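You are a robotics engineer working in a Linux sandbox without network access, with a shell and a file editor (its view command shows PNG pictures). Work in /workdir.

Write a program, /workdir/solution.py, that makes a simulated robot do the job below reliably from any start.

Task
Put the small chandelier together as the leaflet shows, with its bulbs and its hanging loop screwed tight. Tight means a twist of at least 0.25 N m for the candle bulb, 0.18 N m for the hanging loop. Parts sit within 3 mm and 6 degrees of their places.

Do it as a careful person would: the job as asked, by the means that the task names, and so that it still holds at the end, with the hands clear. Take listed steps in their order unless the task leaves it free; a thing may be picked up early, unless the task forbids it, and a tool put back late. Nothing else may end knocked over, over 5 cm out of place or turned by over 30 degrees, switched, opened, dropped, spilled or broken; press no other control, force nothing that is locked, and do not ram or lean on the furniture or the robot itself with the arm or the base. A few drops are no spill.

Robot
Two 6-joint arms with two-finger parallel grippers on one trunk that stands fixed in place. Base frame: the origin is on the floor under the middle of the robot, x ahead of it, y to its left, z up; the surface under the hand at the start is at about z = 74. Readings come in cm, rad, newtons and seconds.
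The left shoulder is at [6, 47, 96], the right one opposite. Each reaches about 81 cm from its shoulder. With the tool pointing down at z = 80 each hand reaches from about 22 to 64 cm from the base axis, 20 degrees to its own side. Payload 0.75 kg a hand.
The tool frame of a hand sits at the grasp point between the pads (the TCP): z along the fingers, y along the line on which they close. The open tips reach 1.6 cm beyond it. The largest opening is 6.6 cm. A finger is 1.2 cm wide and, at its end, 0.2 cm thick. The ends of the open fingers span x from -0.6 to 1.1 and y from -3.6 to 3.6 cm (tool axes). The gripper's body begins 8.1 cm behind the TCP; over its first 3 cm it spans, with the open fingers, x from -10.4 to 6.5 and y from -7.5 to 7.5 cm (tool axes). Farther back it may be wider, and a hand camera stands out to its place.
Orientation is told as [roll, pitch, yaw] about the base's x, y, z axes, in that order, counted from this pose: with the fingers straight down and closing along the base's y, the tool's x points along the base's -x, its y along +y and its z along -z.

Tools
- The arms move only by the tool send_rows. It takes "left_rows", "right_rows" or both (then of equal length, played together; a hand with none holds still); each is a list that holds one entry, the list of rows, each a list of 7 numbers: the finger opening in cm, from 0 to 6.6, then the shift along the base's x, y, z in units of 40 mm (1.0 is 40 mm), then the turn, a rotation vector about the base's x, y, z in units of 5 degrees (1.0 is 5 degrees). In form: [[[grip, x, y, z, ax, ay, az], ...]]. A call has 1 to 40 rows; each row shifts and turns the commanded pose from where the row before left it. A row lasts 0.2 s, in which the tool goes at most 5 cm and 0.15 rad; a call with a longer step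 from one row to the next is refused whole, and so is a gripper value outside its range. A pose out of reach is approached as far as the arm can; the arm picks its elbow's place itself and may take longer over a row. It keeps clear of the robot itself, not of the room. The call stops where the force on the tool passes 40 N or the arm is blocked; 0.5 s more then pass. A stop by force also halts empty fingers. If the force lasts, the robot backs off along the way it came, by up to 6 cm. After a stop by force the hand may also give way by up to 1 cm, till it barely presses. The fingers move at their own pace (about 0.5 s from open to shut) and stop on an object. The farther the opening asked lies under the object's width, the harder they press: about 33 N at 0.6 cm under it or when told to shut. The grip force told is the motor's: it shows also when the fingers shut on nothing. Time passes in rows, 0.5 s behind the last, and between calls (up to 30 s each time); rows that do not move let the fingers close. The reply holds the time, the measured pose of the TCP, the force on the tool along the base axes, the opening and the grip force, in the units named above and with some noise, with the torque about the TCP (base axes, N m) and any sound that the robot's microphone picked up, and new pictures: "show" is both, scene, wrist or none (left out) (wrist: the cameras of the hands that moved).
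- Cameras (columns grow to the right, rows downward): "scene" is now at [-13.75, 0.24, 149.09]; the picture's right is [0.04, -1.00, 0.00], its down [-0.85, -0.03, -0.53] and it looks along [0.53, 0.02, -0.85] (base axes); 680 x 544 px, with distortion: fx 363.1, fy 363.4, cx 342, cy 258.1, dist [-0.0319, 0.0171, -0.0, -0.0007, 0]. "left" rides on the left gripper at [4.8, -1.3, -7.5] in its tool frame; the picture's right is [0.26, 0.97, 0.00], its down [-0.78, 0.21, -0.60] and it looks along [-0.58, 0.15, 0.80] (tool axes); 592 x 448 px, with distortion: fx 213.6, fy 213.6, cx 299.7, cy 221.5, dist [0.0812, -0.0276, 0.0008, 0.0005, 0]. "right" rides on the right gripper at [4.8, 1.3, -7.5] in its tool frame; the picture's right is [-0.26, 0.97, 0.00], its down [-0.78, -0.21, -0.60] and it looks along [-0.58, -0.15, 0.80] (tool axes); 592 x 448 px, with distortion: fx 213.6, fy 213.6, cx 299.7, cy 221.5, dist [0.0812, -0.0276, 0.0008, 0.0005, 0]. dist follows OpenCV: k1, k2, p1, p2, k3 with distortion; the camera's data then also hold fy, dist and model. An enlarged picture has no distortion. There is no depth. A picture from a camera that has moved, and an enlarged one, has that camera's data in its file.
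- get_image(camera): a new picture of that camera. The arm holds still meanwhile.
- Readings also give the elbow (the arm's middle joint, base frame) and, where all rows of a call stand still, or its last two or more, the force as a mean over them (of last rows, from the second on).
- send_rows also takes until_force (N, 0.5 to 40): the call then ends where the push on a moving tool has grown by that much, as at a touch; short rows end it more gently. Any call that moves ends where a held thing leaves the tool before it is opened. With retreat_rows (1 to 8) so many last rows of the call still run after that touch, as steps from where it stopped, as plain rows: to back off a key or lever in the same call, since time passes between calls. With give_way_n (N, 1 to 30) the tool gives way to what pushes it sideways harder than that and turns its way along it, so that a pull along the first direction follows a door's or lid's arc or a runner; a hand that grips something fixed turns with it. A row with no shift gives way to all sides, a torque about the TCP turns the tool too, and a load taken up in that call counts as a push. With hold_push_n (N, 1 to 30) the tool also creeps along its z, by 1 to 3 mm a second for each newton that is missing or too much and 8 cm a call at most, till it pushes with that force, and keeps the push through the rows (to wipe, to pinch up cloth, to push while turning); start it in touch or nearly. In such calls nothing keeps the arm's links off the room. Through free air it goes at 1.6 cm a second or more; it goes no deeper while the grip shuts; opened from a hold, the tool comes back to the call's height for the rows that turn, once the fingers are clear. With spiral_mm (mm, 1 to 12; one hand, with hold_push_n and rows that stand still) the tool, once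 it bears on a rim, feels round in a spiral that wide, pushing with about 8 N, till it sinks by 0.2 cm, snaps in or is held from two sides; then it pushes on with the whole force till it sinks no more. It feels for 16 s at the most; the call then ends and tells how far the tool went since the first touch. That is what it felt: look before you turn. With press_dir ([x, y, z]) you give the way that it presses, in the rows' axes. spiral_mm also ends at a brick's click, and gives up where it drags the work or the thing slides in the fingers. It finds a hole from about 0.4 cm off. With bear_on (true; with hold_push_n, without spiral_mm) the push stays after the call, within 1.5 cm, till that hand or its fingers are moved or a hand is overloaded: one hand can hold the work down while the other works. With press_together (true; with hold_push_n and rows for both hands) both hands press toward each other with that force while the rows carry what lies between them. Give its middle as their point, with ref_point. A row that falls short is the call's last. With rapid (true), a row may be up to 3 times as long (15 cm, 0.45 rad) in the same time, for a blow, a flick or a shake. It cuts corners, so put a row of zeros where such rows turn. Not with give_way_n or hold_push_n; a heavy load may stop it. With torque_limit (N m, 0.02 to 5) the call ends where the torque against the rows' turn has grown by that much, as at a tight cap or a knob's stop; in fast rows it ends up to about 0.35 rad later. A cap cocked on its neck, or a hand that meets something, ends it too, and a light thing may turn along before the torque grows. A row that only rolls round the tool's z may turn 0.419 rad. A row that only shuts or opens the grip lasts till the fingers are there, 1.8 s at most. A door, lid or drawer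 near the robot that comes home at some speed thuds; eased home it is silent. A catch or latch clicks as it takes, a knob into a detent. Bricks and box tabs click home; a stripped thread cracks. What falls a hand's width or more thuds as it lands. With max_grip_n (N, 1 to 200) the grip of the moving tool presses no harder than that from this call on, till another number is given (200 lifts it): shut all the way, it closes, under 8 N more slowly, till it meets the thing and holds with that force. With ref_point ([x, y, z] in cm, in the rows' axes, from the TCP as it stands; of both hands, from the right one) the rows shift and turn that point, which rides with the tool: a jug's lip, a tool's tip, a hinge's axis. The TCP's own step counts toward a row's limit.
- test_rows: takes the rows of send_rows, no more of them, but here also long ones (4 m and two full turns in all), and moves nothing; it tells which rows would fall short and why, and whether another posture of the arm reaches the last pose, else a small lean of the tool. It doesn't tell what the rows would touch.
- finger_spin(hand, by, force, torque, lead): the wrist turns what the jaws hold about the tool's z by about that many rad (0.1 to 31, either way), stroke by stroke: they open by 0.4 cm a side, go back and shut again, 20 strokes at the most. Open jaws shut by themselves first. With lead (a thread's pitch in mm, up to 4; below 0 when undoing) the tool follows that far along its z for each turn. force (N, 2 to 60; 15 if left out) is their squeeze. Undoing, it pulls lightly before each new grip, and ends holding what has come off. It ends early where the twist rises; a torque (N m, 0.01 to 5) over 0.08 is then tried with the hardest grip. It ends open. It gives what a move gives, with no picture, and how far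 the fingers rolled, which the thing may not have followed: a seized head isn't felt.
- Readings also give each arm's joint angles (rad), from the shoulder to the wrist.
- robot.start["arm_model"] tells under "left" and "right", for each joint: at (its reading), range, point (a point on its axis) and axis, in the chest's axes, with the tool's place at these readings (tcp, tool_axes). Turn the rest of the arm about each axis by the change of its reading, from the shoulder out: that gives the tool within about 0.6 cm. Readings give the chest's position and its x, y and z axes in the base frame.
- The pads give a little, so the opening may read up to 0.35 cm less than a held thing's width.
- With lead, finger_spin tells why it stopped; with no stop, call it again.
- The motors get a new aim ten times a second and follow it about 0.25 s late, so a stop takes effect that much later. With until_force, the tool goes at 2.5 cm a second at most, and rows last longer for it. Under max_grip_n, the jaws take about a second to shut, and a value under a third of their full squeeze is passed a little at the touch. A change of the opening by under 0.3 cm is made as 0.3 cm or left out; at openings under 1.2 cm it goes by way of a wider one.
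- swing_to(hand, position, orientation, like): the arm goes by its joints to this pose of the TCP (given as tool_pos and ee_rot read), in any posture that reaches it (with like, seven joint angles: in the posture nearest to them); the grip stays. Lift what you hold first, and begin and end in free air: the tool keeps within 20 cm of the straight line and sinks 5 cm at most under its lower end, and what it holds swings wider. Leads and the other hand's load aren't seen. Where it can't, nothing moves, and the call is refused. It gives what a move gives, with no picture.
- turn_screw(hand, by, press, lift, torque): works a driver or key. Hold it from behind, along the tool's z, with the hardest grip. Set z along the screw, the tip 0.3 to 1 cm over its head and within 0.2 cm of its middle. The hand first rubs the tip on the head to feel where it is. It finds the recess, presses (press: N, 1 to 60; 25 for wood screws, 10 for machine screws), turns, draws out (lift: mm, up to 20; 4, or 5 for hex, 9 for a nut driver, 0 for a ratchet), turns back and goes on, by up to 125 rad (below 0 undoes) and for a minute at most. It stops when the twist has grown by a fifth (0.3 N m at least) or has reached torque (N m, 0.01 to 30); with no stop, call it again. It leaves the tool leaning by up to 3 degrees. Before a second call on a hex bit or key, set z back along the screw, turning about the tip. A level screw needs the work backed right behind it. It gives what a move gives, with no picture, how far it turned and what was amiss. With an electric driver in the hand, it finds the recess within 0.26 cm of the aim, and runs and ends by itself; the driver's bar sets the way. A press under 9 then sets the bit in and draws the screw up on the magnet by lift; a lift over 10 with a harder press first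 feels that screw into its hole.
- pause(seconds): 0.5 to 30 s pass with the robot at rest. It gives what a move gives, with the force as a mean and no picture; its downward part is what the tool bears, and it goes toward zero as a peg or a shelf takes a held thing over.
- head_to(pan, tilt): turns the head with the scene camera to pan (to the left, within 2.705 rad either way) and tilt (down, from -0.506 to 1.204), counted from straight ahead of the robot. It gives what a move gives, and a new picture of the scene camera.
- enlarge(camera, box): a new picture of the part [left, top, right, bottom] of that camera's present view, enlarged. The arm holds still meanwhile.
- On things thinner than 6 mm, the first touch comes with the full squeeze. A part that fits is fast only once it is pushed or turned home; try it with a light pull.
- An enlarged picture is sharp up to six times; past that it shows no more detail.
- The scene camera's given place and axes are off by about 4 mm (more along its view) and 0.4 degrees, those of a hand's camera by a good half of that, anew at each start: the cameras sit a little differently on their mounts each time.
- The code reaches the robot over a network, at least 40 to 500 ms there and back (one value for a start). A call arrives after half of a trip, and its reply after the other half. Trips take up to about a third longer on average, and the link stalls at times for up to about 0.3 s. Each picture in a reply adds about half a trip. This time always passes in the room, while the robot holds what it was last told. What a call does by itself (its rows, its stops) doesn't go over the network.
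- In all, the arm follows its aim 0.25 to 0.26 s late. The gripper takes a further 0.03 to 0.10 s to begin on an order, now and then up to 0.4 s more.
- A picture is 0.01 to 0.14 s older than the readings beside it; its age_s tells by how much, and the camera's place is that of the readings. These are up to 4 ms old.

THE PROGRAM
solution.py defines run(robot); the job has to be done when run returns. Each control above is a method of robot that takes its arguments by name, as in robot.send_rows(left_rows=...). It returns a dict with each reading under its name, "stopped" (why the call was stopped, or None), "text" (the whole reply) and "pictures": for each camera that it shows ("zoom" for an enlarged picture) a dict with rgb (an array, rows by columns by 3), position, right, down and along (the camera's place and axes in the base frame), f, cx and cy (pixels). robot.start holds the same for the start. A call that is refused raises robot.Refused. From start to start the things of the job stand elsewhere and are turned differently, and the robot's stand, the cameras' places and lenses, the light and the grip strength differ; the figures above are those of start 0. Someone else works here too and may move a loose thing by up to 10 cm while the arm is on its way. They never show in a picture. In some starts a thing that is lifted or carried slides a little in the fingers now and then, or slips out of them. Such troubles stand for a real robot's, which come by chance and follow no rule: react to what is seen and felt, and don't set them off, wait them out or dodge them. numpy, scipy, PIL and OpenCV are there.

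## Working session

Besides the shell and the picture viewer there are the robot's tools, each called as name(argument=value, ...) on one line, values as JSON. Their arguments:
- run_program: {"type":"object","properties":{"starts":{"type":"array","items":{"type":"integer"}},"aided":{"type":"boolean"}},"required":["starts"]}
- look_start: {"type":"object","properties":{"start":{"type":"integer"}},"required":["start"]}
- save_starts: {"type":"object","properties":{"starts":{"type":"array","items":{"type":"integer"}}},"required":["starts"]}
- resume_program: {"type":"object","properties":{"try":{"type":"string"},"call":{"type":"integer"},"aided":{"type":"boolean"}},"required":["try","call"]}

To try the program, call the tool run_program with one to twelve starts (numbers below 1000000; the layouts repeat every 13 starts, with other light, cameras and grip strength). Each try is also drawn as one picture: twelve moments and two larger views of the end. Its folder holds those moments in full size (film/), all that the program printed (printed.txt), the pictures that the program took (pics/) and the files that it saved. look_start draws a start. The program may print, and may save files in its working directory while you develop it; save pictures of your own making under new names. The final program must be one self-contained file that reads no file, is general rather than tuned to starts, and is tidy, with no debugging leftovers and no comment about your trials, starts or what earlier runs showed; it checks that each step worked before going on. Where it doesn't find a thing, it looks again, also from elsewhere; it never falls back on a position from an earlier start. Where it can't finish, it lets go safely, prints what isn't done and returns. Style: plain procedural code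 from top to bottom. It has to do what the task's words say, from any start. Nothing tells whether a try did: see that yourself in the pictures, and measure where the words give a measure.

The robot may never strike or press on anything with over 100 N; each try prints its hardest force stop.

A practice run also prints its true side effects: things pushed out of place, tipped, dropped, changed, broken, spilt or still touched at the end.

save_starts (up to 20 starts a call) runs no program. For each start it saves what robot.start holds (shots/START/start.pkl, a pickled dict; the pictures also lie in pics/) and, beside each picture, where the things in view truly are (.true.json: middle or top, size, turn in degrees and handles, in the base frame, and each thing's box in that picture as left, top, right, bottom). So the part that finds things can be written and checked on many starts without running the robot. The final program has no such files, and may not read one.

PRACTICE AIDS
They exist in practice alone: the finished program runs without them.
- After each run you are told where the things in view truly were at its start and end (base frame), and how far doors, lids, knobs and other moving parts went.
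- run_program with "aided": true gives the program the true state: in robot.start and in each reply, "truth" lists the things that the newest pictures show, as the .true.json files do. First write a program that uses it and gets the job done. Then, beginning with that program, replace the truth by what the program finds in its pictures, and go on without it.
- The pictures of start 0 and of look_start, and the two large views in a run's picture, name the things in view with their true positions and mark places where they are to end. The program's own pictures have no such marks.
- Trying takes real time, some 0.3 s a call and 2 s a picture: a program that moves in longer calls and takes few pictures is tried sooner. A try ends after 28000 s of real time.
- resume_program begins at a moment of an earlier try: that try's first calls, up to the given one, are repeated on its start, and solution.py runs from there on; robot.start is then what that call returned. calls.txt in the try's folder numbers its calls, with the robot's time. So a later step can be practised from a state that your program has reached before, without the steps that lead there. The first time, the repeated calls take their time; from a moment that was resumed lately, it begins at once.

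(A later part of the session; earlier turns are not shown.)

```bash
cd /workdir && cat src/a_base.py src/b_shapes.py src/d_arm.py
```

```text
from functools import partial

import cv2
import numpy as np
from scipy.optimize import least_squares
from scipy.sparse.csgraph import dijkstra
from scipy.spatial import ConvexHull, cKDTree
from scipy.spatial.transform import Rotation

TABLE = 74.0
HANDS = ("left", "right")
SIDE = {"left": 1.0, "right": -1.0}
OTHER = {"left": "right", "right": "left"}
UP = np.array([0.0, 0.0, 1.0])
DOWN = np.diag([-1.0, 1.0, -1.0])
DEG = np.pi / 180

STATE = {}
ARM = {}
THINGS = []


class Trouble(Exception):
    """A step did not work out."""


# ---------------------------------------------------------------- poses

def rx(a):
    c, s = np.cos(a), np.sin(a)
    return np.array([[1.0, 0, 0], [0, c, -s], [0, s, c]])


def ry(a):
    c, s = np.cos(a), np.sin(a)
    return np.array([[c, 0, s], [0, 1.0, 0], [-s, 0, c]])


def rz(a):
    c, s = np.cos(a), np.sin(a)
    return np.array([[c, -s, 0], [s, c, 0], [0, 0, 1.0]])


def turn(vector):
    return cv2.Rodrigues(np.array(vector, float))[0]


def turn_vector(R):
    return Rotation.from_matrix(R).as_rotvec()


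def pose(p=(0, 0, 0), R=None):
    T = np.eye(4)
    T[:3, 3] = p
    if R is not None:
        T[:3, :3] = R
    return T


def inverse(T):
    return pose(-T[:3, 3] @ T[:3, :3], T[:3, :3].T)


def apply(T, points):
    return np.asarray(points, float) @ T[:3, :3].T + T[:3, 3]


def shifted(T, by):
    return pose(T[:3, 3] + by, T[:3, :3])


def nudge(d):
    return pose(d[:3], turn(d[3:]))


def gap(A, B):
    """The shift and turn, in A's axes, that lead from pose A to pose B."""
    D = inverse(A) @ B
    return np.r_[D[:3, 3], turn_vector(D[:3, :3])]


def norm(v):
    return np.linalg.norm(v, axis=-1)


def unit(v):
    return v / np.maximum(norm(v), 1e-9)[..., None]


def wrap(a):
    return (a + np.pi) % (2 * np.pi) - np.pi


def heading(v):
    return np.arctan2(v[1], v[0])


# ---------------------------------------------------------------- shapes of the parts (cm)

def lathe(profile, colour, T=None, drawn=True):
    """A turned solid; its (radius, height) outline runs counterclockwise."""
    a = np.array(profile, float)
    b = np.roll(a, -1, 0)
    normal = unit(np.c_[b[:, 1] - a[:, 1], a[:, 0] - b[:, 0]])
    middle = np.array([0, 0, (a[:, 1].min() + a[:, 1].max()) / 2])
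    return dict(a=a, b=b, normal=normal, T=pose() if T is None else T, colour=colour, drawn=drawn,
                middle=middle, radius=np.hypot(a[:, 0], a[:, 1] - middle[2]).max())


def convex(corners, colour, T=None, drawn=True):
    """A convex solid with flat faces."""
    corners = np.array(corners, float)
    hull = ConvexHull(corners)
    edges = []
    for i, neighbours in enumerate(hull.neighbors):
        for j in neighbours[neighbours > i]:
            if hull.equations[i, :3] @ hull.equations[j, :3] < 0.9999:
                ends = np.intersect1d(hull.simplices[i], hull.simplices[j])
                edges.append([*corners[ends], hull.equations[i, :3], hull.equations[j, :3]])
    middle = (corners.min(0) + corners.max(0)) / 2
    return dict(planes=np.unique(hull.equations.round(6), axis=0), edges=np.array(edges), corners=corners,
                T=pose() if T is None else T, colour=colour, drawn=drawn,
                middle=middle, radius=norm(corners - middle).max())


def box(xs, ys, zs, colour, T=None, drawn=True):
    return convex([(x, y, z) for x in xs for y in ys for z in zs], colour, T, drawn)


def tube(inner, outer, low, high, colour, T=None, drawn=True):
    return lathe([(inner, low), (outer, low), (outer, high), (inner, high)], colour, T, drawn)


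ARM_LENGTH, SEAT, SOCKET_TOP, ROD_TOP = 11.78, 4.56, 8.0, 15.8
ARMS = [pose(R=rz(k * 120 * DEG)) for k in range(3)]
SOCKETS = [A @ pose((ARM_LENGTH, 0, 0)) for A in ARMS]
RING = np.arange(16) * np.pi / 8
SHAPES = {
    "frame": [lathe([(0, 0), (2.95, 0), (3.21, .11), (3.32, .37), (3.32, 4.13), (3.21, 4.39), (2.95, SEAT), (0, SEAT)], "black"),
              lathe([(0, 4.2), (.391, 4.2), (.391, 15.65), (.294, ROD_TOP), (0, ROD_TOP)], "metal")]
    + [box((2.8, ARM_LENGTH), (-.563, .563), (1.28, 3.27), "black", A) for A in ARMS]
    + [box((-1.03, 1.03), (-1.03, 1.03), (0, 4.35), "black", S) for S in SOCKETS]
    + [tube(0, 1.68, 4.25, SEAT, "black", S) for S in SOCKETS]
    + [tube(.624, .957, SEAT, SOCKET_TOP, "white", S) for S in SOCKETS],
    "sleeve": [tube(.44, 1.391, 0, 8, "metal")],
    "collar": [lathe([(.442, 0), (2.384, 0), (2.384, 1.19), (1.3, 1.8), (.442, 2)], "black")],
    "loop": [lathe([(.427, 0), (1.187, 0), (1.187, 1.7), (1.15, 1.78), (1.07, 1.82), (0, 1.82), (0, 1.4), (.427, 1.4)], "black"),
             lathe(np.c_[1.397 + .322 * np.cos(RING), .322 * np.sin(RING)], "black", pose((0, 0, 3.31), rx(np.pi / 2)))],
    "cup": [lathe([(1, 0), (2.78, 0), (2.78, 1.64), (2.584, 1.64), (2.584, .24), (1, .24)], "black")],
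    "bulb": [lathe([(0, 0), (.4, 0), (.554, .2), (.554, 1.32), (0, 1.32)], "metal"),
             lathe([(0, 1.32), (.848, 1.32), (1.065, 2.54), (1.645, 3.7), (1.645, 4.97), (.907, 6.94), (.25, 7.88), (0, 8)], "white")],
    "shade": [lathe([(2.01, 0), (2.33, 0), (2.41, 1.65), (2.825, 4.07), (3.01, 9.8), (2.68, 9.8), (2.5, 4.07), (2.09, 1.65)], "white")],
    "block": [box((-9, 9), (-2.39, 2.39), (0, 2.14), "wood")]
    + [tube(0, .69, 2, 2.141, "brown", pose((x, 0, 0))) for x in (-6, 0, 6)],
    "leaflet": [convex([(x, y, z) for x, z in ((0, 0), (0, .5), (13.4, 26.5), (14.4, 26), (1, 0)) for y in (-21, 21)], "white")],
}
COUNTS = {"leaflet": 1, "frame": 1, "block": 1, "shade": 3, "collar": 1, "cup": 3, "bulb": 3, "loop": 1, "sleeve": 1}


def rest(height, tilt, roll=0.0):
    return pose((0, 0, TABLE + height), ry(tilt * DEG) @ rz(roll * DEG))


RESTS = {kind: [rest(0, 0)] for kind in SHAPES}
RESTS["bulb"] = [rest(.47, 73.9), rest(1.66, 90.3)]
RESTS["loop"] = [rest(1.61, 106, 90)]
TUMBLED = {"cup": [rest(1.64, 180), rest(2.78, 90)], "collar": [rest(2, 180), rest(2.23, 151)], "sleeve": [rest(1.39, 90)],
           "shade": [rest(2.68, 88.2), rest(9.8, 180)], "loop": [rest(0, 0)], "bulb": [rest(3.28, 110.5)]}


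def skin(shape, step):
    """Points spread over a shape's surface, about step cm apart."""
    found = []
    for s in shape:
        if "planes" in s:
            points = [s["corners"]]
            for a, b, c in s["corners"][ConvexHull(s["corners"]).simplices]:
                n = int(max(norm(b - a), norm(c - a), norm(c - b)) / step) + 1
                u, v = np.array([(i, j) for i in range(n + 1) for j in range(n + 1 - i)]).T / n
                points.append(a + np.outer(u, b - a) + np.outer(v, c - a))
        else:
            rings = np.vstack([np.linspace(a, b, int(norm(b - a) / step) + 1, endpoint=False) for a, b in zip(s["a"], s["b"])])
            points = [np.c_[r * np.cos(t), r * np.sin(t), z + 0 * t] for r, z in rings
                      for t in [np.linspace(0, 2 * np.pi, int(2 * np.pi * r / step) + 3, endpoint=False)]]
        found.append(apply(s["T"], np.vstack(points)))
    found = np.vstack(found)
    return found[np.sort(np.unique(np.round(found / (0.7 * step)), axis=0, return_index=True)[1])]


SKINS = {kind: skin(shape, 1.5 if kind == "leaflet" else 0.6) for kind, shape in SHAPES.items()}
MIDDLES = {kind: np.array([0, 0, points[:, 2].max() / 2]) for kind, points in SKINS.items()}

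OPEN = 6.6
FINGER_TIP = ([(x, y, 1.6) for x in (-.17, .824) for y in (0, .165)]
              + [(x, y, -3) for x in (-1.79, 1.73) for y in (.45, 2.22)])
FINGER_ROOT = [(x, y, z) for y, z, xs in ((.36, -2.2, (-1.55, 1.62)), (1.95, -2.2, (-1.55, 1.62)), (3.8, -3.6, (-2, 1.9)),
                                          (3.8, -8, (-2.1, 2.1)), (.9, -8, (-2.1, 2.1)), (.55, -4.8, (-2.1, 2.15))) for x in xs]
FINGERS = {side: [convex(np.array(FINGER_TIP) * [1, side, 1], "black"),
                  convex(np.array(FINGER_ROOT) * [1, side, 1], "black", drawn=False)] for side in (1, -1)}
PALM = [convex([(x * a, y * b, z) for x, y in ((3.5, 1.8), (2.2, 7.5)) for a in (1, -1) for b in (1, -1)
                for z in (-8, -10.2)], "black", drawn=False),
        convex([(x, y, z) for x, z in ((-10.2, -9.4), (-6, -11.3), (-11.4, -11.9), (-7.3, -14), (-3, -13), (-3, -11))
                for y in (-2.4, 2.4)], "black", drawn=False),
        convex([(3.7 * np.cos(a), 3.7 * np.sin(a), z) for a in RING[::2] for z in (-10, -22)], "black", drawn=False)]
LENS = {hand: box((4, 6.5), (-.2 * SIDE[hand], -2.7 * SIDE[hand]), (-9.2, -6.8), "black", drawn=False) for hand in HANDS}
FOREARM_SHAPE = box((-3, 3), (-5.5, 5.5), (-2, 30), "black", drawn=False)


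# ---------------------------------------------------------------- the arms

UPPER_ARM, FOREARM, HAND_LENGTH, ARM_BEND = 30.585, 30.0, 19.98, 0.19595
JOINT_LOW = np.array([-2.2, -1.5, 0.48, -2.7, 0.14, -2.9])
JOINT_HIGH = np.array([2.2, 1.22, 2.6, 2.7, 2.1, 2.9])
PARKED = {hand: pose((26, 49 * SIDE[hand], 104), DOWN) for hand in HANDS}
LEVERS = np.array([55, 55, 35, 18, 20, 9])
LINK_WEIGHTS = np.array([0.088, 0.069, 0.074])
SAG = np.array([0, 3, 3, 9, 8, 0]) / 1000
FRICTION = np.array([2.7, 2, 4, 2.7, 3.3, 3.5]) / 1000
LOAD_FRICTION = np.array([0, 1.9, 1.3, 0, 0, 0]) / 1000


def shoulder(hand):
    return np.array([6.0, 47.0 * SIDE[hand], 96.0])


def chain(hand, q):
    """The tool's pose at joint angles q, and each joint's place and axis."""
    S, A = shoulder(hand), rz(q[0])
    E = S + UPPER_ARM * (A @ ry(q[1] + ARM_BEND))[:, 2]
    B = A @ ry(q[1] + q[2])
    W = E + FOREARM * B[:, 2]
    C = B @ rz(q[3])
    R = C @ ry(q[4]) @ rz(q[5])
    axes = np.array([UP, A[:, 1], A[:, 1], B[:, 2], C[:, 1], R[:, 2]])
    return pose(W + HAND_LENGTH * R[:, 2], R), np.array([S, S, E, W, W, W]), axes


def joints_for(hand, T):
    """Joint angles for a pose of the tool, with the elbow up and the wrist bent forward."""
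    W = T[:3, 3] - HAND_LENGTH * T[:3, 2] - shoulder(hand)
    bend = np.arccos(np.clip((W @ W - UPPER_ARM ** 2 - FOREARM ** 2) / (2 * UPPER_ARM * FOREARM), -1, 1))
    lift = np.arctan2(np.hypot(W[0], W[1]), W[2]) - np.arctan2(FOREARM * np.sin(bend), UPPER_ARM + FOREARM * np.cos(bend))
    M = (rz(heading(W)) @ ry(lift + bend)).T @ T[:3, :3]
    return np.array([heading(W), lift - ARM_BEND, bend + ARM_BEND,
                     np.arctan2(M[1, 2], M[0, 2]), np.arccos(np.clip(M[2, 2], -1, 1)), np.arctan2(M[2, 1], -M[2, 0])])


def read_pose(reply, hand):
    return pose(reply[hand + "_tool_pos"], Rotation.from_euler("xyz", reply[hand + "_ee_rot"]).as_matrix() @ DOWN)


def corrected_base(hand, error):
    return pose(shoulder(hand)) @ nudge(error[6:12]) @ pose(-shoulder(hand))


def pose_at(arm, q):
    """Where the tool truly is when the joints read q."""
    T = corrected_base(arm["hand"], arm["error"]) @ chain(arm["hand"], q + arm["error"][:6])[0]
    return pose(T[:3, 3] + arm["drift"][:3], turn(arm["drift"][3:]) @ T[:3, :3])


def joints_to(arm, T):
    """The joint readings that truly put the tool at T."""
    T = pose(T[:3, 3] - arm["drift"][:3], turn(-arm["drift"][3:]) @ T[:3, :3])
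    return joints_for(arm["hand"], inverse(corrected_base(arm["hand"], arm["error"])) @ T) - arm["error"][:6]


def within_range(q, spare=0.0):
    return bool(np.all(q >= JOINT_LOW + spare) and np.all(q <= JOINT_HIGH - spare))


def arm_shape(hand, q, width):
    fingers = [dict(s, T=pose((0, side * width / 2, 0))) for side in (1, -1) for s in FINGERS[side]]
    elbow = pose((0, 0, -HAND_LENGTH), rz(-q[5]) @ ry(-q[4])) @ pose((0, 0, -FOREARM))
    return fingers + PALM + [LENS[hand], dict(FOREARM_SHAPE, T=elbow)]


def lag_band(arm, q):
    """How far the joints' aim must lie from q to bear their load, and how much farther to turn them."""
    T, places, axes = chain(arm["hand"], q)
    masses = np.array([(places[1] + places[2]) / 2, (places[2] + places[3]) / 2, apply(T, [-1, 0, -11])])
    load = np.array([np.cross(masses[k:] - places[j], -UP) @ axes[j] @ LINK_WEIGHTS[k:]
                     for j, k in enumerate((0, 0, 1, 2, 2, 2))])
    return arm["lag"] - SAG * load, arm["rub"] * (FRICTION + LOAD_FRICTION * np.abs(load))


def at_ease(arm):
    """The aim with which the hand stays where it is and presses on nothing."""
    return chain(arm["hand"], arm["q"] + lag_band(arm, arm["q"])[0])[0]


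def note(reply):
    """Take over the readings of a reply."""
    for hand, arm in ARM.items():
        if hand + "_tool_pos" in reply:
            arm["q"], arm["width"] = joints_for(hand, read_pose(reply, hand)), reply[hand + "_grip_width"]
            arm["T"], arm["shape"] = pose_at(arm, arm["q"]), arm_shape(hand, arm["q"], arm["width"])
            arm["posture"] = [float(angle) for angle in reply[hand + "_joint angles"]]
    return reply


def call(control, **arguments):
    try:
        return note(getattr(STATE["robot"], control)(**arguments))
    except STATE["robot"].Refused as refusal:
        raise Trouble("%s was refused: %s" % (control, refusal)) from None


def play_rows(arm, rows, aim, **options):
    for first in range(0, len(rows), 40):
        reply = call("send_rows", **{arm["hand"] + "_rows": [rows[first:first + 40]]}, **options)
        if reply["stopped"]:
            break
    arm["aim"], arm["adrift"] = (at_ease(arm), True) if reply["stopped"] else (aim, arm["adrift"])
    return reply


def send(arm, aims, **options):
    """Play rows that lead the arm's aim through the given poses."""
    rows, at = [], arm["aim"]
    for T in aims:
        step = np.r_[(T - at)[:3, 3] / 4, turn_vector(T[:3, :3] @ at[:3, :3].T) / (5 * DEG)]
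        parts = int(max(norm(step[:3]) / 1.2, norm(step[3:]) / 1.69)) + 1
        step = np.round(step / parts, 2)
        rows += [[float(arm["grip"]), *step.tolist()]] * parts
        at = pose(at[:3, 3] + 4 * parts * step[:3], turn(5 * DEG * parts * step[3:]) @ at[:3, :3])
    return play_rows(arm, rows, at, **options)


def drive(arm, way, pace=3.5, free=True, **options):
    """Move through joint angles at up to pace cm a row, aiming ahead by what sag and friction take."""
    hand = arm["hand"]
    way = np.array([arm["q"], *way])
    fine = np.vstack([way[:1]] + [np.linspace(a, b, 7)[1:] for a, b in zip(way, way[1:])])
    poses = [chain(hand, q)[0] for q in fine]
    steps = np.array([gap(A, B) for A, B in zip(poses, poses[1:])])
    clock = np.r_[0, np.cumsum(np.maximum(norm(steps[:, :3]) / pace, norm(steps[:, 3:]) / 0.135) + 1e-9)]
    easing = [0.2, 0.7] if clock[-1] > 2 and pace > 1 else []
    first = max(easing, default=0)
    middle = np.linspace(first, clock[-1] - first, int(np.ceil(clock[-1] - 2 * first)) + 1)[1:]
    ticks = np.r_[easing, middle, [clock[-1] - 0.2, clock[-1]] if easing else []]
    lag, last, sense, aims = joints_for(hand, arm["aim"]) - arm["q"], arm["q"], np.zeros(6), []
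    for q in np.array([np.interp(ticks, clock, joint) for joint in fine.T]).T:
        (middle, play), turning = lag_band(arm, q), np.abs(q - last) * LEVERS > 0.04
        sense, last = np.where(turning, np.sign(q - last), sense), np.where(turning, q, last)
        lag = np.where(turning, middle + sense * play, lag)
        aims.append(chain(hand, q + lag)[0])
    reply = send(arm, aims, **options)
    if free and not reply["stopped"]:
        miss = np.clip(way[-1] - arm["q"], -0.015, 0.015)
        arm["lag"] = np.clip(arm["lag"] + 0.3 * miss, -0.05, 0.05)
        arm["rub"] = np.clip(arm["rub"] + 0.15 * sense * miss / play, 0.3, 3)
    return reply


def swing(arm, T):
    call("swing_to", hand=arm["hand"], position=T[:3, 3].tolist(), like=arm["posture"],
         orientation=Rotation.from_matrix(T[:3, :3] @ DOWN).as_euler("xyz").tolist())
    arm["aim"], arm["adrift"] = T, False


def camera_pose(picture):
    u, _, v = np.linalg.svd(np.array([picture["right"], picture["down"], picture["along"]], float).T)
    return pose(picture["position"], u @ v)


def lens_of(picture):
    return picture["f"], np.array([picture["cx"], picture["cy"]]), np.array(np.shape(picture["rgb"])[1::-1], float)


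def wake(robot):
    """Set up the state from the start's readings and take the arms out of the head camera's view."""
    STATE.clear()
    THINGS.clear()
    STATE["robot"] = robot
    for hand in HANDS:
        picture, T = robot.start["pictures"][hand], read_pose(robot.start, hand)
        arm = ARM[hand] = node(T, spread(0.7, 3), hand=hand, aim=T, grip=OPEN, error=np.zeros(18), drift=np.zeros(6),
                               lag=np.zeros(6), rub=np.ones(6), idle=0.05, sightings=[], mount=inverse(T) @ camera_pose(picture))
        arm["eye"] = node(arm["mount"], spread([0.25, 0.25, 0.4], 0.3), arm, name=hand, lens=lens_of(picture))
    note(robot.start)
    for hand, arm in ARM.items():
        swing(arm, PARKED[hand])
    picture = call("head_to", pan=0.0, tilt=0.9)["pictures"]["scene"]
    STATE["head"] = node(camera_pose(picture), spread([0.4, 0.4, 0.7], 0.5), name="scene", lens=lens_of(picture))
```

```bash
cd /workdir && cat src/h_slots.py src/i_move.py
```

```text
# ---------------------------------------------------------------- the places on the frame

HOVER = 2.0
ORDER = ("sleeve", "collar", "loop", "cup", "bulb", "shade")
THREADS = {"bulb": dict(length=0.9, lead=0.04, twist=0.25, handle="bulb"),
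           "loop": dict(length=0.6, lead=0.021, twist=0.18, handle="ring")}
SQUEEZE = {"bulb": 25, "shade": 25}


def make_slots():
    """The places in the leaflet's order: where a part is let go, and how far above that it enters and is clear."""
    def slot(kind, T, height, entry, clear=0.0):
        return dict(kind=kind, T=T @ pose((0, 0, height)), entry=entry, clear=max(entry, clear))

    return ([slot("sleeve", pose(), SEAT, ROD_TOP - SEAT), slot("collar", pose(), SEAT + 8, ROD_TOP - SEAT - 8),
             slot("loop", pose(), ROD_TOP - 0.6, 0.6)]
            + [slot("cup", S, SEAT, SOCKET_TOP - SEAT) for S in SOCKETS]
            + [slot("bulb", S, SOCKET_TOP - 0.48, 0.48) for S in SOCKETS]
            + [slot("shade", S, SEAT + 0.24, 1.4, 9.9) for S in SOCKETS])


def slots_for(kind):
    return [slot for slot in STATE["slots"] if slot["kind"] == kind]


def part_in(slot):
    return next((thing for thing in THINGS if thing.get("slot") is slot), None)


def is_slack(thing):
    return thing["kind"] in THREADS and not thing.get("tight")


def undone():
    return [slot for slot in STATE["slots"] if part_in(slot) is None or is_slack(part_in(slot))]


def loose_parts():
    return [thing for thing in THINGS if thing["kind"] in TUMBLED and thing.get("slot") is None]


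def held_by(arm):
    return next((thing for thing in THINGS if thing["parent"] is arm), None)


# ---------------------------------------------------------------- moving a hand

def checked(reply):
    if reply["stopped"]:
        raise Trouble(reply["stopped"])


def travel(arm, T, pace=3.5):
    """Take the tool to T by a clear way."""
    arm["drift"] = np.zeros(6)
    goal = joints_to(arm, T)
    way = route(arm, arm["q"], goal, max(arm["width"], arm["grip"]), surroundings(arm), load_of(arm))
    if way is None or not within_range(goal, -0.08):
        raise Trouble("found no clear way for the %s arm" % arm["hand"])
    if arm["adrift"]:
        swing(arm, arm["aim"])
    checked(drive(arm, way, pace))


def glide(arm, T, pace=1.2, free=True):
    """Move the tool straight to T."""
    step = gap(arm["T"], T)
    count = int(norm(step[:3]) / 1.5 + norm(step[3:]) / 0.15) + 1
    way = np.array([joints_to(arm, arm["T"] @ nudge(step * k / count)) for k in range(count + 1)])
    if np.abs(np.diff(way, axis=0)).max() > 1.2:
        raise Trouble("the %s wrist would flip" % arm["hand"])
    checked(drive(arm, way[1:], pace, free))


def creep(arm, T):
    """One cautious step of feedback toward T; a joint that has to turn back first takes up most of its play."""
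    miss, (middle, play) = joints_to(arm, T) - arm["q"], lag_band(arm, arm["q"])
    sense, lag = np.sign(miss), joints_for(arm["hand"], arm["aim"]) - arm["q"] - middle
    push = np.maximum(sense * lag + np.maximum(0.7 * np.abs(miss), 0.1 * play), 0.6 * play + np.abs(miss))
    lag = np.where(np.abs(miss) * LEVERS > 0.03, sense * push, lag)
    lag = np.clip(lag, -play - 1.0 / LEVERS, play + 1.0 / LEVERS)
    checked(send(arm, [chain(arm["hand"], arm["q"] + middle + lag)[0]]))


def settle(arm, T, tolerance, pace=0.5):
    """Glide to T and creep on until the tool is within the tolerance."""
    glide(arm, T, pace)
    for _ in range(7):
        if norm((arm["T"] - T)[:3, 3] * [1, 1, 0.5]) < tolerance:
            break
        creep(arm, T)
    trace("settled", None, _, (arm["T"] - T)[:3, 3]) if _ > 3 else 0
    if norm((arm["T"] - T)[:3, 3]) > 0.6:
        raise Trouble("the %s hand is held up" % arm["hand"])


def pressing(arm):
    """By how many cm the aim lies lower than it would need to for sinking freely."""
    middle, play = lag_band(arm, arm["q"])
    slack = np.clip(joints_for(arm["hand"], arm["aim"]) - arm["q"], middle - play, middle + play)
    return (chain(arm["hand"], arm["q"] + slack)[0] - arm["aim"])[2, 3]


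def park(arm):
    goal = joints_for(arm["hand"], PARKED[arm["hand"]])
    if travel_length(arm["q"], goal) > 6:
        travel(arm, pose_at(arm, goal), 4.5)
        swing(arm, arm["aim"])


def set_grip(arm, width, force=200):
    arm["grip"] = width
    send(arm, [arm["aim"]], max_grip_n=force)


def relax(arm):
    send(arm, [at_ease(arm)])


def roll(arm, angle, step, **options):
    """Turn the last joint alone, by step rad a row."""
    count = int(abs(angle) / step) + 1
    row = np.r_[arm["grip"], 0, 0, 0, arm["aim"][:3, 2] * angle / (5 * DEG) / count].tolist()
    return play_rows(arm, [row] * count, arm["aim"] @ pose(R=rz(angle)), **options)


def twist_in(arm, reply):
    """The torque against turning the tool forward."""
    return -arm["aim"][:3, 2] @ reply[arm["hand"] + "_wrist_torque"]


# ---------------------------------------------------------------- keeping track of things

def reparent(thing, parent):
    thing.update(T=(pose() if parent is None else inverse(where(parent))) @ where(thing), parent=parent, level=False)


def forget(thing):
    THINGS[:] = [other for other in THINGS if other is not thing]


def is_seen(thing, share=0.55):
    return thing["sighted"] >= 15 and thing["found"] >= share * thing["sighted"]


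def observe(arm, views, loose):
    """Locate the hand and the loose things in the views, and learn from it about the arm."""
    arm["drift"] = np.zeros(6)
    arm["T"], arm["spread"] = pose_at(arm, arm["q"]), spread(0.25, 0.6)
    free = [arm] + loose + [view["eye"] for view in views[1:]]
    priors = [n["T"] for n in free]
    fixed = [thing for thing in landmarks() if not among(arm, lineage(thing))]
    search(arm, views[:1], fixed, everything(), 1000)
    for thing in loose:
        search(thing, views, family_of(thing), everything(), 1500)
    fit(free, views, landmarks(), everything(), priors, (5, 3, 2))
    for thing, prior in zip(loose, priors[1:]):
        if not is_seen(thing, 0.75):
            scatter = np.random.default_rng(0).normal(size=(7, 6)) * np.linspace(0, 1.5, 7)[:, None]
            refit(thing, views, [prior @ nudge(thing["spread"] @ d) for d in scatter])
            fit(free, views, landmarks(), everything(), priors, (3, 2))
    counts, seen = [dict(found=thing["found"], sighted=thing["sighted"]) for thing in landmarks()], arm["T"]
    if all(q is None or travel_length(q, arm["q"]) > 10 for q, _, _ in arm["sightings"]):
        add_sighting(arm, arm["q"], views[0], fixed, everything())
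        learn_errors(arm)
    model = pose_at(arm, arm["q"])
    arm["T"], arm["drift"] = seen, np.r_[seen[:3, 3] - model[:3, 3], turn_vector(seen[:3, :3] @ model[:3, :3].T)]
    for thing, count in zip(landmarks(), counts):
        thing.update(count)
        if thing["parent"] is None and thing["sighted"] > 30 and not is_seen(thing, 0.25) and not among(thing, loose):
            thing["doubts"] = thing.get("doubts", 0) + 1
            STATE["stale"] |= thing["doubts"] < 3
            trace("DOUBT", None, thing["kind"], middle_of(thing), count)
    trace("obs", views, *[x for n, P in zip([arm] + loose, priors) for x in (n.get("kind", "")[:2], gap(P, n["T"]))], ["%d/%d" % (t["found"], t["sighted"]) for t in loose])


def play_in_jaws(thing, scale=1.0):
    """The uncertainty of a pinched part's pose: it slides and tips between the pads."""
    pinch = inverse(thing["T"]) @ pose((0, 0, 0.5))
    R, p = pinch[:3, :3], pinch[:3, 3]
    return np.block([[R, np.cross(p, R.T).T], [0 * R, R]]) @ spread([0.3, 0.1, 0.3], [3, 6, 3]) * scale


def look_at_load(arm, thing, also=()):
    """Locate the held part in the jaws, searching widely if it has slid. Tells whether it was seen."""
    views, before = [hand_view(arm), close_view(middle_of(thing))], thing["T"]
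    thing["spread"] = play_in_jaws(thing)
    observe(arm, views, [thing, *also])
    if not is_seen(thing, 0.7):
        thing["spread"] = play_in_jaws(thing, 2.5)
        tips = [turned(angle * DEG) for turned in (ry, rz) for angle in (-60, -40, -20, 0, 20, 40, 60)]
        refit(thing, views, [pose((0, 0, 0.5), R) @ pose((0, 0, -0.5)) @ before for R in tips])
        thing["spread"] = play_in_jaws(thing)
        observe(arm, views, [thing, *also])
    if not is_seen(thing):
        thing["T"] = before
    return is_seen(thing)


def resting(kind, T):
    """The pose in which a part comes to rest when it is let go on the table at T."""
    near = min(RESTS[kind] + TUMBLED[kind], key=lambda U: abs(np.arccos(0.9999 * U[2, 2]) - np.arccos(0.9999 * T[2, 2])))
    axis = 0 if abs(near[2, 2]) > 0.99 else 2
    near = pose(R=rz(heading(T[:3, axis]) - heading(near[:3, axis]))) @ near
    return shifted(near, (apply(T, MIDDLES[kind] * axis / 2) - apply(near, MIDDLES[kind] * axis / 2)) * [1, 1, 0])


def stand_at(frame, T, wide):
    frame.update(on_table("frame", pose((T[0, 3], T[1, 3], TABLE), rz(heading(T[:3, 0]))), wide))


def locate_frame(frame, view):
    """Follow the frame, with all that is on it, to where the view shows it."""
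    others = [n for n in everything() if not among(frame, lineage(n))]
    refit(frame, [view], [found["T"] @ A for found in find(view, "frame", 1, others) for A in ARMS])
    stand_at(frame, frame["T"], 0.15)


def missing_kinds():
    return [kind for kind, count in COUNTS.items() if len(things_of(kind)) < count]


def find_missing(view):
    """Look for what is missing on the table, and in the places on the frame where a part may have dropped in."""
    for kind in missing_kinds():
        THINGS.extend(find(view, kind, COUNTS[kind] - len(things_of(kind)), everything(), tumbled=True))
    for slot in STATE["slots"]:
        if slot.get("begun") and part_in(slot) is None and slot["kind"] in missing_kinds():
            thing = node(slot["T"], spread(0.1, [3, 3, 0.1]), things_of("frame")[0], SHAPES[slot["kind"]], kind=slot["kind"], slot=slot)
            fit([thing], [view], [thing], everything() + [thing], reaches=(4, 2))
            if is_seen(thing, 0.7) and sits_well(thing, slot):
                THINGS.append(thing)


def is_gone(thing, view):
    """Whether the view clearly does not show the thing where it is thought to be."""
    before, thing["spread"] = thing["T"], spread(0.15, 2)
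    fit([thing], [view], [thing], everything(), reaches=(4, 2))
    thing["T"] = before
    if thing.get("level"):
        thing["spread"] = on_table(thing["kind"], before)["spread"]
    return thing["sighted"] >= 15 and not is_seen(thing)


def refresh():
    """With the arms parked, find again whatever is not where it was thought to be; if need be, from the hands."""
    view = overview()
    for frame in things_of("frame"):
        locate_frame(frame, view)
    for thing in landmarks():
        if thing["kind"] != "frame" and (thing["parent"] is None or ("slot" in thing and is_slack(thing))) and is_gone(thing, view):
            trace("lost", None, thing["kind"], middle_of(thing), thing["found"], thing["sighted"])
            forget(thing)
    find_missing(view)
    for thing in [thing for thing in THINGS if "slot" in thing and is_gone(thing, view)]:
        trace("unseen", None, thing["kind"], middle_of(thing), thing["found"], thing["sighted"])
        for fallen in find(view, thing["kind"], 1, everything(), tumbled=True):
            forget(thing)
            THINGS.append(fallen)
    trace("refreshed", [view], missing_kinds())
    for hand, arm in ARM.items():
        for q in SURVEY_JOINTS * [-SIDE[hand], 1, 1, -SIDE[hand], 1, -SIDE[hand]]:
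            if missing_kinds():
                travel(arm, pose_at(arm, q))
                view = hand_view(arm)
                observe(arm, [view], [])
                find_missing(view)
        park(arm)
    STATE["stale"] = False


# ---------------------------------------------------------------- handling the parts

def approach(arm, thing, grasp, loose):
    """Bring the open jaws round a thing, after a look from close by that it is still there."""
    park(ARM[OTHER[arm["hand"]]])
    planned, arm["grip"] = where(thing) @ grasp, opening_for(thing["kind"], grasp)
    travel(arm, stand_off(planned))
    observe(arm, [hand_view(arm)], loose)
    if not is_seen(thing, 0.75):
        views = [hand_view(arm), close_view(planned[:3, 3])]
        if thing["kind"] in THREADS and thing["parent"] is None and where(thing)[2, 2] < 0.5:
            settle_pose(thing, views)
        observe(arm, views, loose)
    moved = gap(planned, where(thing) @ grasp)
    if STATE["stale"] or not is_seen(thing) or norm(moved[:3]) > 1.2 or norm(moved[3:]) > 20 * DEG:
        raise Trouble("the %s or a thing near it is not where it was" % thing["kind"])
    settle(arm, stand_off(where(thing) @ grasp, 3.4 if thing["kind"] == "shade" else 2.2), 0.18, pace=1.0)
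    settle(arm, where(thing) @ grasp, 0.12)


def pinch(arm, kind):
    """Shut the jaws and check that they hold such a thing."""
    opening, width = arm["grip"], PINCH[kind][2]
    set_grip(arm, 0, SQUEEZE.get(kind, 200))
    trace("pinched", None, kind, arm["width"]) if not width - 0.4 < arm["width"] < width else 0
    if not max(width - 0.9, 0.4 * width) < arm["width"] < opening - 0.4:
        set_grip(arm, opening)
        raise Trouble("the jaws missed the " + kind)


def let_go(arm, thing, opening):
    """Open the jaws without a jerk and raise the hand."""
    relax(arm)
    if thing["parent"] is arm:
        reparent(thing, None)
    set_grip(arm, opening)
    glide(arm, stand_off(arm["T"], 0.8), 0.4)
    glide(arm, stand_off(arm["T"], STAND_OFF - 0.8))


def true_hold(arm, thing, place, there):
    """The grasp as it truly is, spun to suit the place; None where the part lies too badly in the jaws for it."""
    grasp = inverse(thing["T"])
    M = there[:3, :3] @ grasp[:3, :3].T
    spun = pose(R=rz(np.arctan2(M[1, 0] - M[0, 1], M[0, 0] + M[1, 1]))) @ grasp
    off, tool = gap(there, spun), place["T"] @ spun
    reached = all(within_range(joints_to(arm, shifted(tool, h * UP)), -0.02) for h in (0, place.get("rise", LIFT)))
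    if reached and norm(off[:3]) < 0.6 and norm(off[3:]) < 5 * DEG:
        return spun
    hold = best_hold(arm, thing["kind"], place["T"], grasp, surroundings(arm), place.get("rise", LIFT))
    return hold[1] if hold else None


def set_down(arm, thing, place, there):
    kind = thing["kind"]
    travel(arm, shifted(place["T"] @ there, (LIFT + 0.5) * UP))
    hold = true_hold(arm, thing, place, there) if look_at_load(arm, thing) else None
    if STATE["stale"]:
        raise Trouble("something has been moved")
    tool = place["T"] @ (there if hold is None else hold)
    tool = shifted(tool, (TABLE - apply(tool @ thing["T"], SKINS[kind])[:, 2].min()) * UP)
    if norm(gap(arm["T"], tool)[3:]) > 15 * DEG:
        travel(arm, shifted(tool, LIFT * UP))
    glide(arm, shifted(tool, 0.6 * UP), 0.6)
    glide(arm, shifted(tool, -0.15 * UP), 0.3, free=False)
    let_go(arm, thing, min(OPEN, max(arm["width"], PINCH[kind][2]) + 1.3))
    thing.update(on_table(kind, resting(kind, thing["T"]), 0.7), rise=LIFT)
    views = [hand_view(arm), close_view(middle_of(thing))]
    observe(arm, views, [thing])
    if kind in THREADS and not is_seen(thing, 0.8) and thing["T"][2, 2] < 0.5:
        settle_pose(thing, views)
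        observe(arm, views, [thing])
    if not is_seen(thing, 0.65):
        raise Trouble("the %s did not stay where it was set down" % kind)


def off_slot(thing, slot):
    """How far a part's foot is from its place, along the frame's axes, and by how much it leans."""
    D = inverse(things_of("frame")[0]["T"] @ slot["T"]) @ where(thing)
    return D[:3, 3], np.arccos(min(D[2, 2], 1))


def sits_well(thing, slot):
    offset, lean = off_slot(thing, slot)
    return norm(offset) < 0.33 and lean < (12 if is_slack(thing) else 5.5) * DEG


def mount(arm, thing, place, there):
    """Thread the held part onto its peg, lower it, let go and check that it sits."""
    frame, slot, kind = things_of("frame")[0], place["slot"], thing["kind"]
    if kind == "loop":
        there = there @ pose(R=rz(0.1 - ROLL_END - joints_to(arm, place["T"] @ there)[5]))
    travel(arm, shifted(place["T"] @ there, place["rise"] * UP))

    def above(height):
        return frame["T"] @ slot["T"] @ pose((0, 0, height)) @ there

    def look():
        stand_at(frame, frame["T"], 0.15)
        hold = true_hold(arm, thing, place, there) if look_at_load(arm, thing, [frame]) and is_seen(frame, 0.5) else None
        if hold is None:
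            raise Trouble("the %s cannot be lined up with its place" % kind)
        return hold

    slot["begun"], there = True, look()
    if norm(gap(arm["T"], above(0))[3:]) > 15 * DEG:
        travel(arm, above(place["rise"]))
        there = look()
    settle(arm, above(slot["clear"] + 0.7), 0.2)
    if slot["clear"] > slot["entry"]:
        glide(arm, above(slot["entry"] + 0.7), 0.6, free=False)
    for _ in range(4):
        there = look()
        if enter(arm, thing, slot, above):
            break
        glide(arm, above(slot["entry"] + 1.2), 0.5, free=False)
        glide(arm, above(slot["entry"] + 0.7), 0.5)
    else:
        raise Trouble("the %s does not go on" % kind)
    glide(arm, above(-0.15), 0.5, free=False)
    for _ in range(8):
        if pressing(arm) > 0.35:
            break
        creep(arm, above(off_slot(thing, slot)[0][2] - 0.2))
    trace("down", None, _, *off_slot(thing, slot), pressing(arm))
    if kind == "loop":
        thing["slot"] = slot
        return turn_in(arm, thing, slot)
    let_go(arm, thing, opening_for(kind, there))
    offset = off_slot(thing, slot)[0]
    thing.update(spread=spread([0.15, 0.15, 0.3 + abs(offset[2])], [3, 3, 0.1]), rise=place["rise"])
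    observe(arm, [hand_view(arm), close_view(middle_of(thing))], [thing, frame])
    trace("RESULT", None, kind, off_slot(thing, slot)[0], off_slot(thing, slot)[1] / DEG)
    if not is_seen(thing, 0.5) or not sits_well(thing, slot):
        raise Trouble("the %s does not sit in its place" % kind)
    reparent(thing, frame)
    thing["slot"] = slot


def enter(arm, thing, slot, above):
    """Creep down onto the peg, feeling round in small circles once the part bears on it. Tells whether it went on."""
    borne = 0
    for _ in range(40):
        offset = off_slot(thing, slot)[0]
        trace("  in", None, _, offset - slot["entry"] * UP, pressing(arm)) if borne or offset[2] < slot["entry"] - 0.28 else 0
        if offset[2] < slot["entry"] - 0.28:
            return True
        borne += pressing(arm) > 0.5
        if borne > 16:
            break
        aside = 0.018 * borne * rz(0.7 * borne)[:, 0]
        lined_up = norm(offset[:2]) < 0.07 or offset[2] > slot["entry"] + 0.35
        down = 0.0 if pressing(arm) > 0.9 else 0.15 if lined_up or offset[2] < slot["entry"] else 0.04
        creep(arm, shifted(above(offset[2] - down), aside))
    return False


def carry(move):
    thing, arm, grasp, place = move["thing"], move["arm"], move["grasp"], move["place"]
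    trace("CARRY", None, thing["kind"], arm["hand"], middle_of(thing), "->", place["T"][:3, 3], "lean", np.arctan2(grasp[2, 0], -grasp[2, 2]) / DEG, grasp[2, 1])
    approach(arm, thing, grasp, [thing])
    pinch(arm, thing["kind"])
    thing["came_from"] = (dict(T=where(thing)), grasp)
    reparent(thing, arm)
    thing["T"] = shifted(thing["T"], -apply(thing["T"], (0, 0, PINCH[thing["kind"]][0])) * [0, 1, 0])
    glide(arm, shifted(arm["T"], thing.get("rise", LIFT) * UP), 0.8)
    (mount if "slot" in place else set_down)(arm, thing, place, move["there"])


def drag(move):
    """Draw the frame along by a socket."""
    frame, arm, tools = move["thing"], move["arm"], move["tools"]
    trace("DRAG", None, arm["hand"], tools[0][:3, 3], tools[-1][:3, 3], flat(move["place"]["T"]))
    approach(arm, frame, move["grasp"], [frame])
    pinch(arm, "frame")
    learnt = dict(lag=arm["lag"], rub=arm["rub"])
    try:
        for A, B in zip(tools, tools[1:] + tools[-1:]):
            count = int(norm(gap(A, B)[:3]) / 1.6) + 1
            for k in range(1, count + 1):
                glide(arm, A @ nudge(gap(A, B) * k / count), 0.6)
    finally:
        arm.update(learnt)
    stand_at(frame, move["place"]["T"], 0.7)
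    let_go(arm, frame, opening_for("frame", move["grasp"]))
    observe(arm, [hand_view(arm), close_view(middle_of(frame), 22)], [frame])
    stand_at(frame, frame["T"], 0.15)
    if not is_seen(frame, 0.6):
        raise Trouble("the frame did not follow")


# ---------------------------------------------------------------- screwing

ROLL_END, SCREW_OPENING = 2.8, 4.8


def from_above(arm, thing, slot):
    """The tool's pose round a part on its thread, rolled as far back as the wrist and the loop's ring allow."""
    T = things_of("frame")[0]["T"] @ slot["T"]
    D = inverse(T) @ where(thing)
    tool = T @ pose((0, 0, D[2, 3]), rz(heading(D[:3, 0]))) @ grasp_pose(THREADS[thing["kind"]]["handle"], 0)
    back = joints_to(arm, tool)[5] + ROLL_END
    return tool @ pose(R=rz(-back + (back % np.pi if thing["kind"] == "loop" else 0)))


def stroke(arm, free_run, wanted):
    """Turn the pinched part on as far as the wrist goes, slowly once its free run is over. Tells whether it got tight."""
    brisk_until, twist, feeling = min(arm["q"][5] + free_run, ROLL_END), 0.0, 0
    for _ in range(25):
        if feeling > 0 or twist > 0.12:
            reply = roll(arm, np.clip((wanted - twist) / 3, 0.015, 0.05), 0.03, max_grip_n=200)
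        elif arm["q"][5] < brisk_until - 0.3:
            reply = roll(arm, brisk_until - arm["q"][5], 0.2, torque_limit=0.15)
        else:
            reply = roll(arm, ROLL_END - arm["q"][5], 0.07, torque_limit=0.12)
        twist, feeling = twist_in(arm, reply) - arm["idle"], 4 if reply["stopped"] else feeling - 1
        if twist > wanted:
            twist = np.mean([twist_in(arm, call("pause", seconds=0.5)) for _ in range(2)]) - arm["idle"]
        trace("  rolled", None, arm["q"][5], twist, arm["width"]) if twist > 0.1 else 0
        if twist > wanted or arm["q"][5] > ROLL_END - 0.2:
            break
    return twist > wanted


def turn_in(arm, thing, slot):
    """Screw a part in stroke by stroke, beginning with the jaws round it, until it is down and tight."""
    frame, kind = things_of("frame")[0], thing["kind"]
    thread = THREADS[kind]
    for _ in range(18):
        if thing["parent"] is not arm:
            pinch(arm, thread["handle"])
            glide(arm, shifted(arm["T"], -0.4 * UP), free=False)
        before, start = inverse(frame["T"] @ slot["T"]) @ where(thing), arm["q"][5]
        tight = stroke(arm, (thread["length"] + before[2, 3]) / thread["lead"] - 3, thread["twist"] + 0.09)
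        turned = arm["q"][5] - start
        depth = min(-before[2, 3] + thread["lead"] * turned, thread["length"])
        thing.update(parent=frame, T=slot["T"] @ pose((0, 0, -depth), rz(heading(before[:3, 0]) - turned)),
                     spread=spread([0.03, 0.03, 0.2], [1, 1, 15 if kind == "loop" else 0.1]))
        relax(arm)
        set_grip(arm, SCREW_OPENING)
        stand_at(frame, frame["T"], 0.3)
        observe(arm, [hand_view(arm), close_view(middle_of(thing), 12)], [frame, thing])
        depth = -off_slot(thing, slot)[0][2]
        trace("STROKE", None, kind, turned, depth, tight, arm["idle"])
        if not is_seen(thing, 0.5):
            raise Trouble("the %s has come off its thread" % kind)
        if tight and depth > thread["length"] - 0.25:
            thing["tight"] = True
            return glide(arm, stand_off(arm["T"]), free=False)
        tool = from_above(arm, thing, slot)
        reply = roll(arm, joints_to(arm, tool)[5] - arm["q"][5], 0.4)
        checked(reply)
        arm["idle"] = max(0.035, 0.7 * arm["idle"] - 0.3 * twist_in(arm, reply))
        settle(arm, tool, 0.1)
    raise Trouble("the %s does not get tight" % kind)


def screw_home(slot):
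    frame, thing = things_of("frame")[0], part_in(slot)
    arm = min(ARM.values(), key=lambda arm: norm(middle_of(thing) - shoulder(arm["hand"])))
    thing["spread"] = spread([0.05, 0.05, 0.2], [3, 3, 10 if thing["kind"] == "loop" else 0.1])
    approach(arm, thing, inverse(where(thing)) @ from_above(arm, thing, slot), [frame])
    turn_in(arm, thing, slot)
```

```bash
cd /workdir && cat src/j_job.py src/k_run.py; cat tools/build.py
```

```text
# ---------------------------------------------------------------- choosing the next move

def plan_aside(thing, keep_free, skip):
    places = [place for place in free_places(thing, keep_free) if place["T"][2, 2] > 0.95 or where(thing)[2, 2] < 0.85]
    standing = [place for place in places if place["T"][2, 2] > 0.95]
    return plan_carry(thing, standing, (), skip) or plan_carry(thing, places, (), skip) or plan_rough(thing, places, skip)


def unblocked(planner, keep_free=(), depth=2):
    """The planner's move, or else one that takes a loose part out of its way."""
    move = planner([])
    if move or not depth:
        return move
    move = planner(loose_parts())
    if move is None:
        return None
    arm, opening = move["arm"], opening_for(move["thing"]["kind"], move["grasp"])
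    joints = [joints_to(arm, T) for tool in move["tools"] for T in (tool, stand_off(tool))]
    in_way = [thing for thing in loose_parts() for world in [cKDTree(apply(where(thing), SKINS[thing["kind"]]))]
              if thing is not move["thing"] and min(clearance(arm, q, opening, world) for q in joints) <= 0.1]
    ground = np.vstack([apply(pose_at(arm, q), skin(arm_shape(arm["hand"], q, opening)[:-1], 3))[:, :2] for q in joints])
    return first_aside(in_way, [*keep_free, ground], depth - 1) if in_way else move


def first_aside(things, keep_free, depth=2):
    moves = (unblocked(partial(plan_aside, thing, keep_free), keep_free, depth) for thing in sorted(things, key=lambda t: -middle_of(t)[2]))
    return next((move for move in moves if move), None)


def next_for_frame(frame):
    """A move toward the frame standing where the arms can work on it: clear its way, or draw it along."""
    free_sockets = [k for k, slot in enumerate(slots_for("bulb")) if part_in(slot) is None]
    for (k, goal), swept, in_way in ways_to_stand(frame, free_sockets)[:10] if free_sockets else []:
        if plan_drag(frame, k, goal, loose_parts()):
            move = first_aside(in_way, [swept]) if in_way else unblocked(partial(plan_drag, frame, k, goal), [swept])
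            if move:
                return move
    return None


def next_for_hemmed_in(frame):
    """A move that fetches a part to which the growing chandelier would bar the way."""
    ghosts = [node(slot["T"], None, frame, kind=slot["kind"]) for slot in undone()]
    parts, hemmed_in = loose_parts(), []
    for part in parts:
        earlier = [apply(where(g), SKINS[g["kind"]]) for g in ghosts if ORDER.index(g["kind"]) <= ORDER.index(part["kind"])]
        worlds = [(arm, cKDTree(np.vstack([surroundings(arm, parts).data] + earlier))) for arm in ARM.values()]
        if not any(best_pick(arm, part, grasp_pose(part["kind"], lean), world) for arm, world in worlds for lean in LEANS):
            hemmed_in.append(part)
    return first_aside(hemmed_in, [middle_of(part)[None, :2] for part in hemmed_in])


def next_for_slots(frame, slots):
    """A move toward filling one of the slots, first the one farthest from the side on which their parts lie."""
    parts = [thing for thing in loose_parts() if thing["kind"] == slots[0]["kind"]]
    if not parts:
        return None
    side = shoulder("left" if np.mean([middle_of(part)[1] for part in parts]) > 0 else "right")
    slot = max(slots, key=lambda slot: norm((frame["T"] @ slot["T"])[:3, 3] - side))
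    goal = dict(T=frame["T"] @ slot["T"], rise=slot["clear"] + HOVER, slot=slot)

    def cheapest(skip):
        for by_stops in (False, True):
            moves = [plan_carry(part, [goal], free_places(part) if by_stops else (), skip) for part in parts]
            if any(moves):
                return min(filter(None, moves), key=lambda move: move["cost"])
        return None

    return unblocked(cheapest) or first_aside(parts, [middle_of(part)[None, :2] for part in parts])


def next_step():
    """Do the next thing that the job needs."""
    if not things_of("frame"):
        raise Trouble("the frame is not in sight")
    frame, due = things_of("frame")[0], undone()
    started = [slot for slot in due if part_in(slot)]
    move = next_for_frame(frame) if out_of_reach(*flat(frame["T"])) > (1.2 if len(due) == len(STATE["slots"]) else 2.5) else None
    if started and not move:
        return screw_home(started[0])
    if not move and len(due) == len(STATE["slots"]):
        move = next_for_hemmed_in(frame)
    move = move or next_for_slots(frame, [slot for slot in due if slot["kind"] == due[0]["kind"]])
    if move is None:
        raise Trouble("found no way to get a %s to its place" % due[0]["kind"])
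    return drag(move) if move["thing"] is frame else carry(move)


# ---------------------------------------------------------------- the job

MAX_STEPS, MAX_TROUBLES = 90, 12


def withdraw(arm):
    """Let go of anything that is not being carried, rise until the hand is clear and park."""
    if arm["grip"] == 0:
        relax(arm)
        set_grip(arm, 0, 25)
        if held_by(arm) and arm["width"] < 0.25:
            forget(held_by(arm))
        if held_by(arm) and "slot" in held_by(arm):
            reparent(held_by(arm), things_of("frame")[0])
        if not held_by(arm):
            set_grip(arm, min(OPEN, arm["width"] + 1.5))
    for _ in range(6):
        higher = raised(arm, arm["q"], 2.5)
        if higher is None or clearance(arm, arm["q"], arm["width"], surroundings(arm), load_of(arm)) > 1.0:
            break
        drive(arm, [higher], 0.8, free=False)
    park(arm)


def recover():
    """Clear the hands away, look over the table and set down what is still held."""
    for arm in sorted(ARM.values(), key=lambda arm: abs(arm["T"][1, 3])):
        withdraw(arm)
    refresh()
    for arm in filter(held_by, ARM.values()):
        thing, world = held_by(arm), surroundings(arm)
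        holds = [(best_hold(arm, thing["kind"], place["T"], inverse(thing["T"]), world), place) for place in free_places(thing)]
        rated = [(hold[0], place, hold[1]) for hold, place in holds if hold]
        set_down(arm, thing, *max(rated, key=lambda entry: entry[0], default=(0, *thing["came_from"]))[1:])


def work():
    """Go on step by step, with a fresh look after any trouble and at the end."""
    troubles = 0
    for step in range(MAX_STEPS + 3):
        checkpoint()
        giving_up = step >= MAX_STEPS or troubles > MAX_TROUBLES
        try:
            if STATE["stale"] or giving_up or not undone():
                recover()
            if giving_up or not undone():
                for arm in ARM.values():
                    park(arm)
                return
            next_step()
        except Trouble as trouble:
            print("Trouble:", trouble)
            troubles, STATE["stale"] = troubles + 1, True
            if troubles > MAX_TROUBLES + 3:
                return


def run(robot):
    wake(robot)
    survey()
    STATE.update(slots=make_slots(), stale=bool(missing_kinds()))
    work()
    print("Not done: " + ", ".join(slot["kind"] for slot in undone()) if undone() else "The chandelier is together.")
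import sys,glob,base64,zlib
s=''.join(open(f).read() for f in sorted(glob.glob('/workdir/src/[a-z]_*.py')))+open('/workdir/tools/logcall.py').read()
for f in sys.argv[1:]:
    s+='\nCK=%r\n'%base64.b64encode(zlib.compress(open(f,'rb').read())).decode() if f.endswith('.pkl') else open(f).read()
s+='''
_run=run
def run(robot):
    try: _run(robot)
    finally: checkpoint(); dump()
'''
compile(s,'solution.py','exec'); open('/workdir/solution.py','w').write(s); print(len(s))
```

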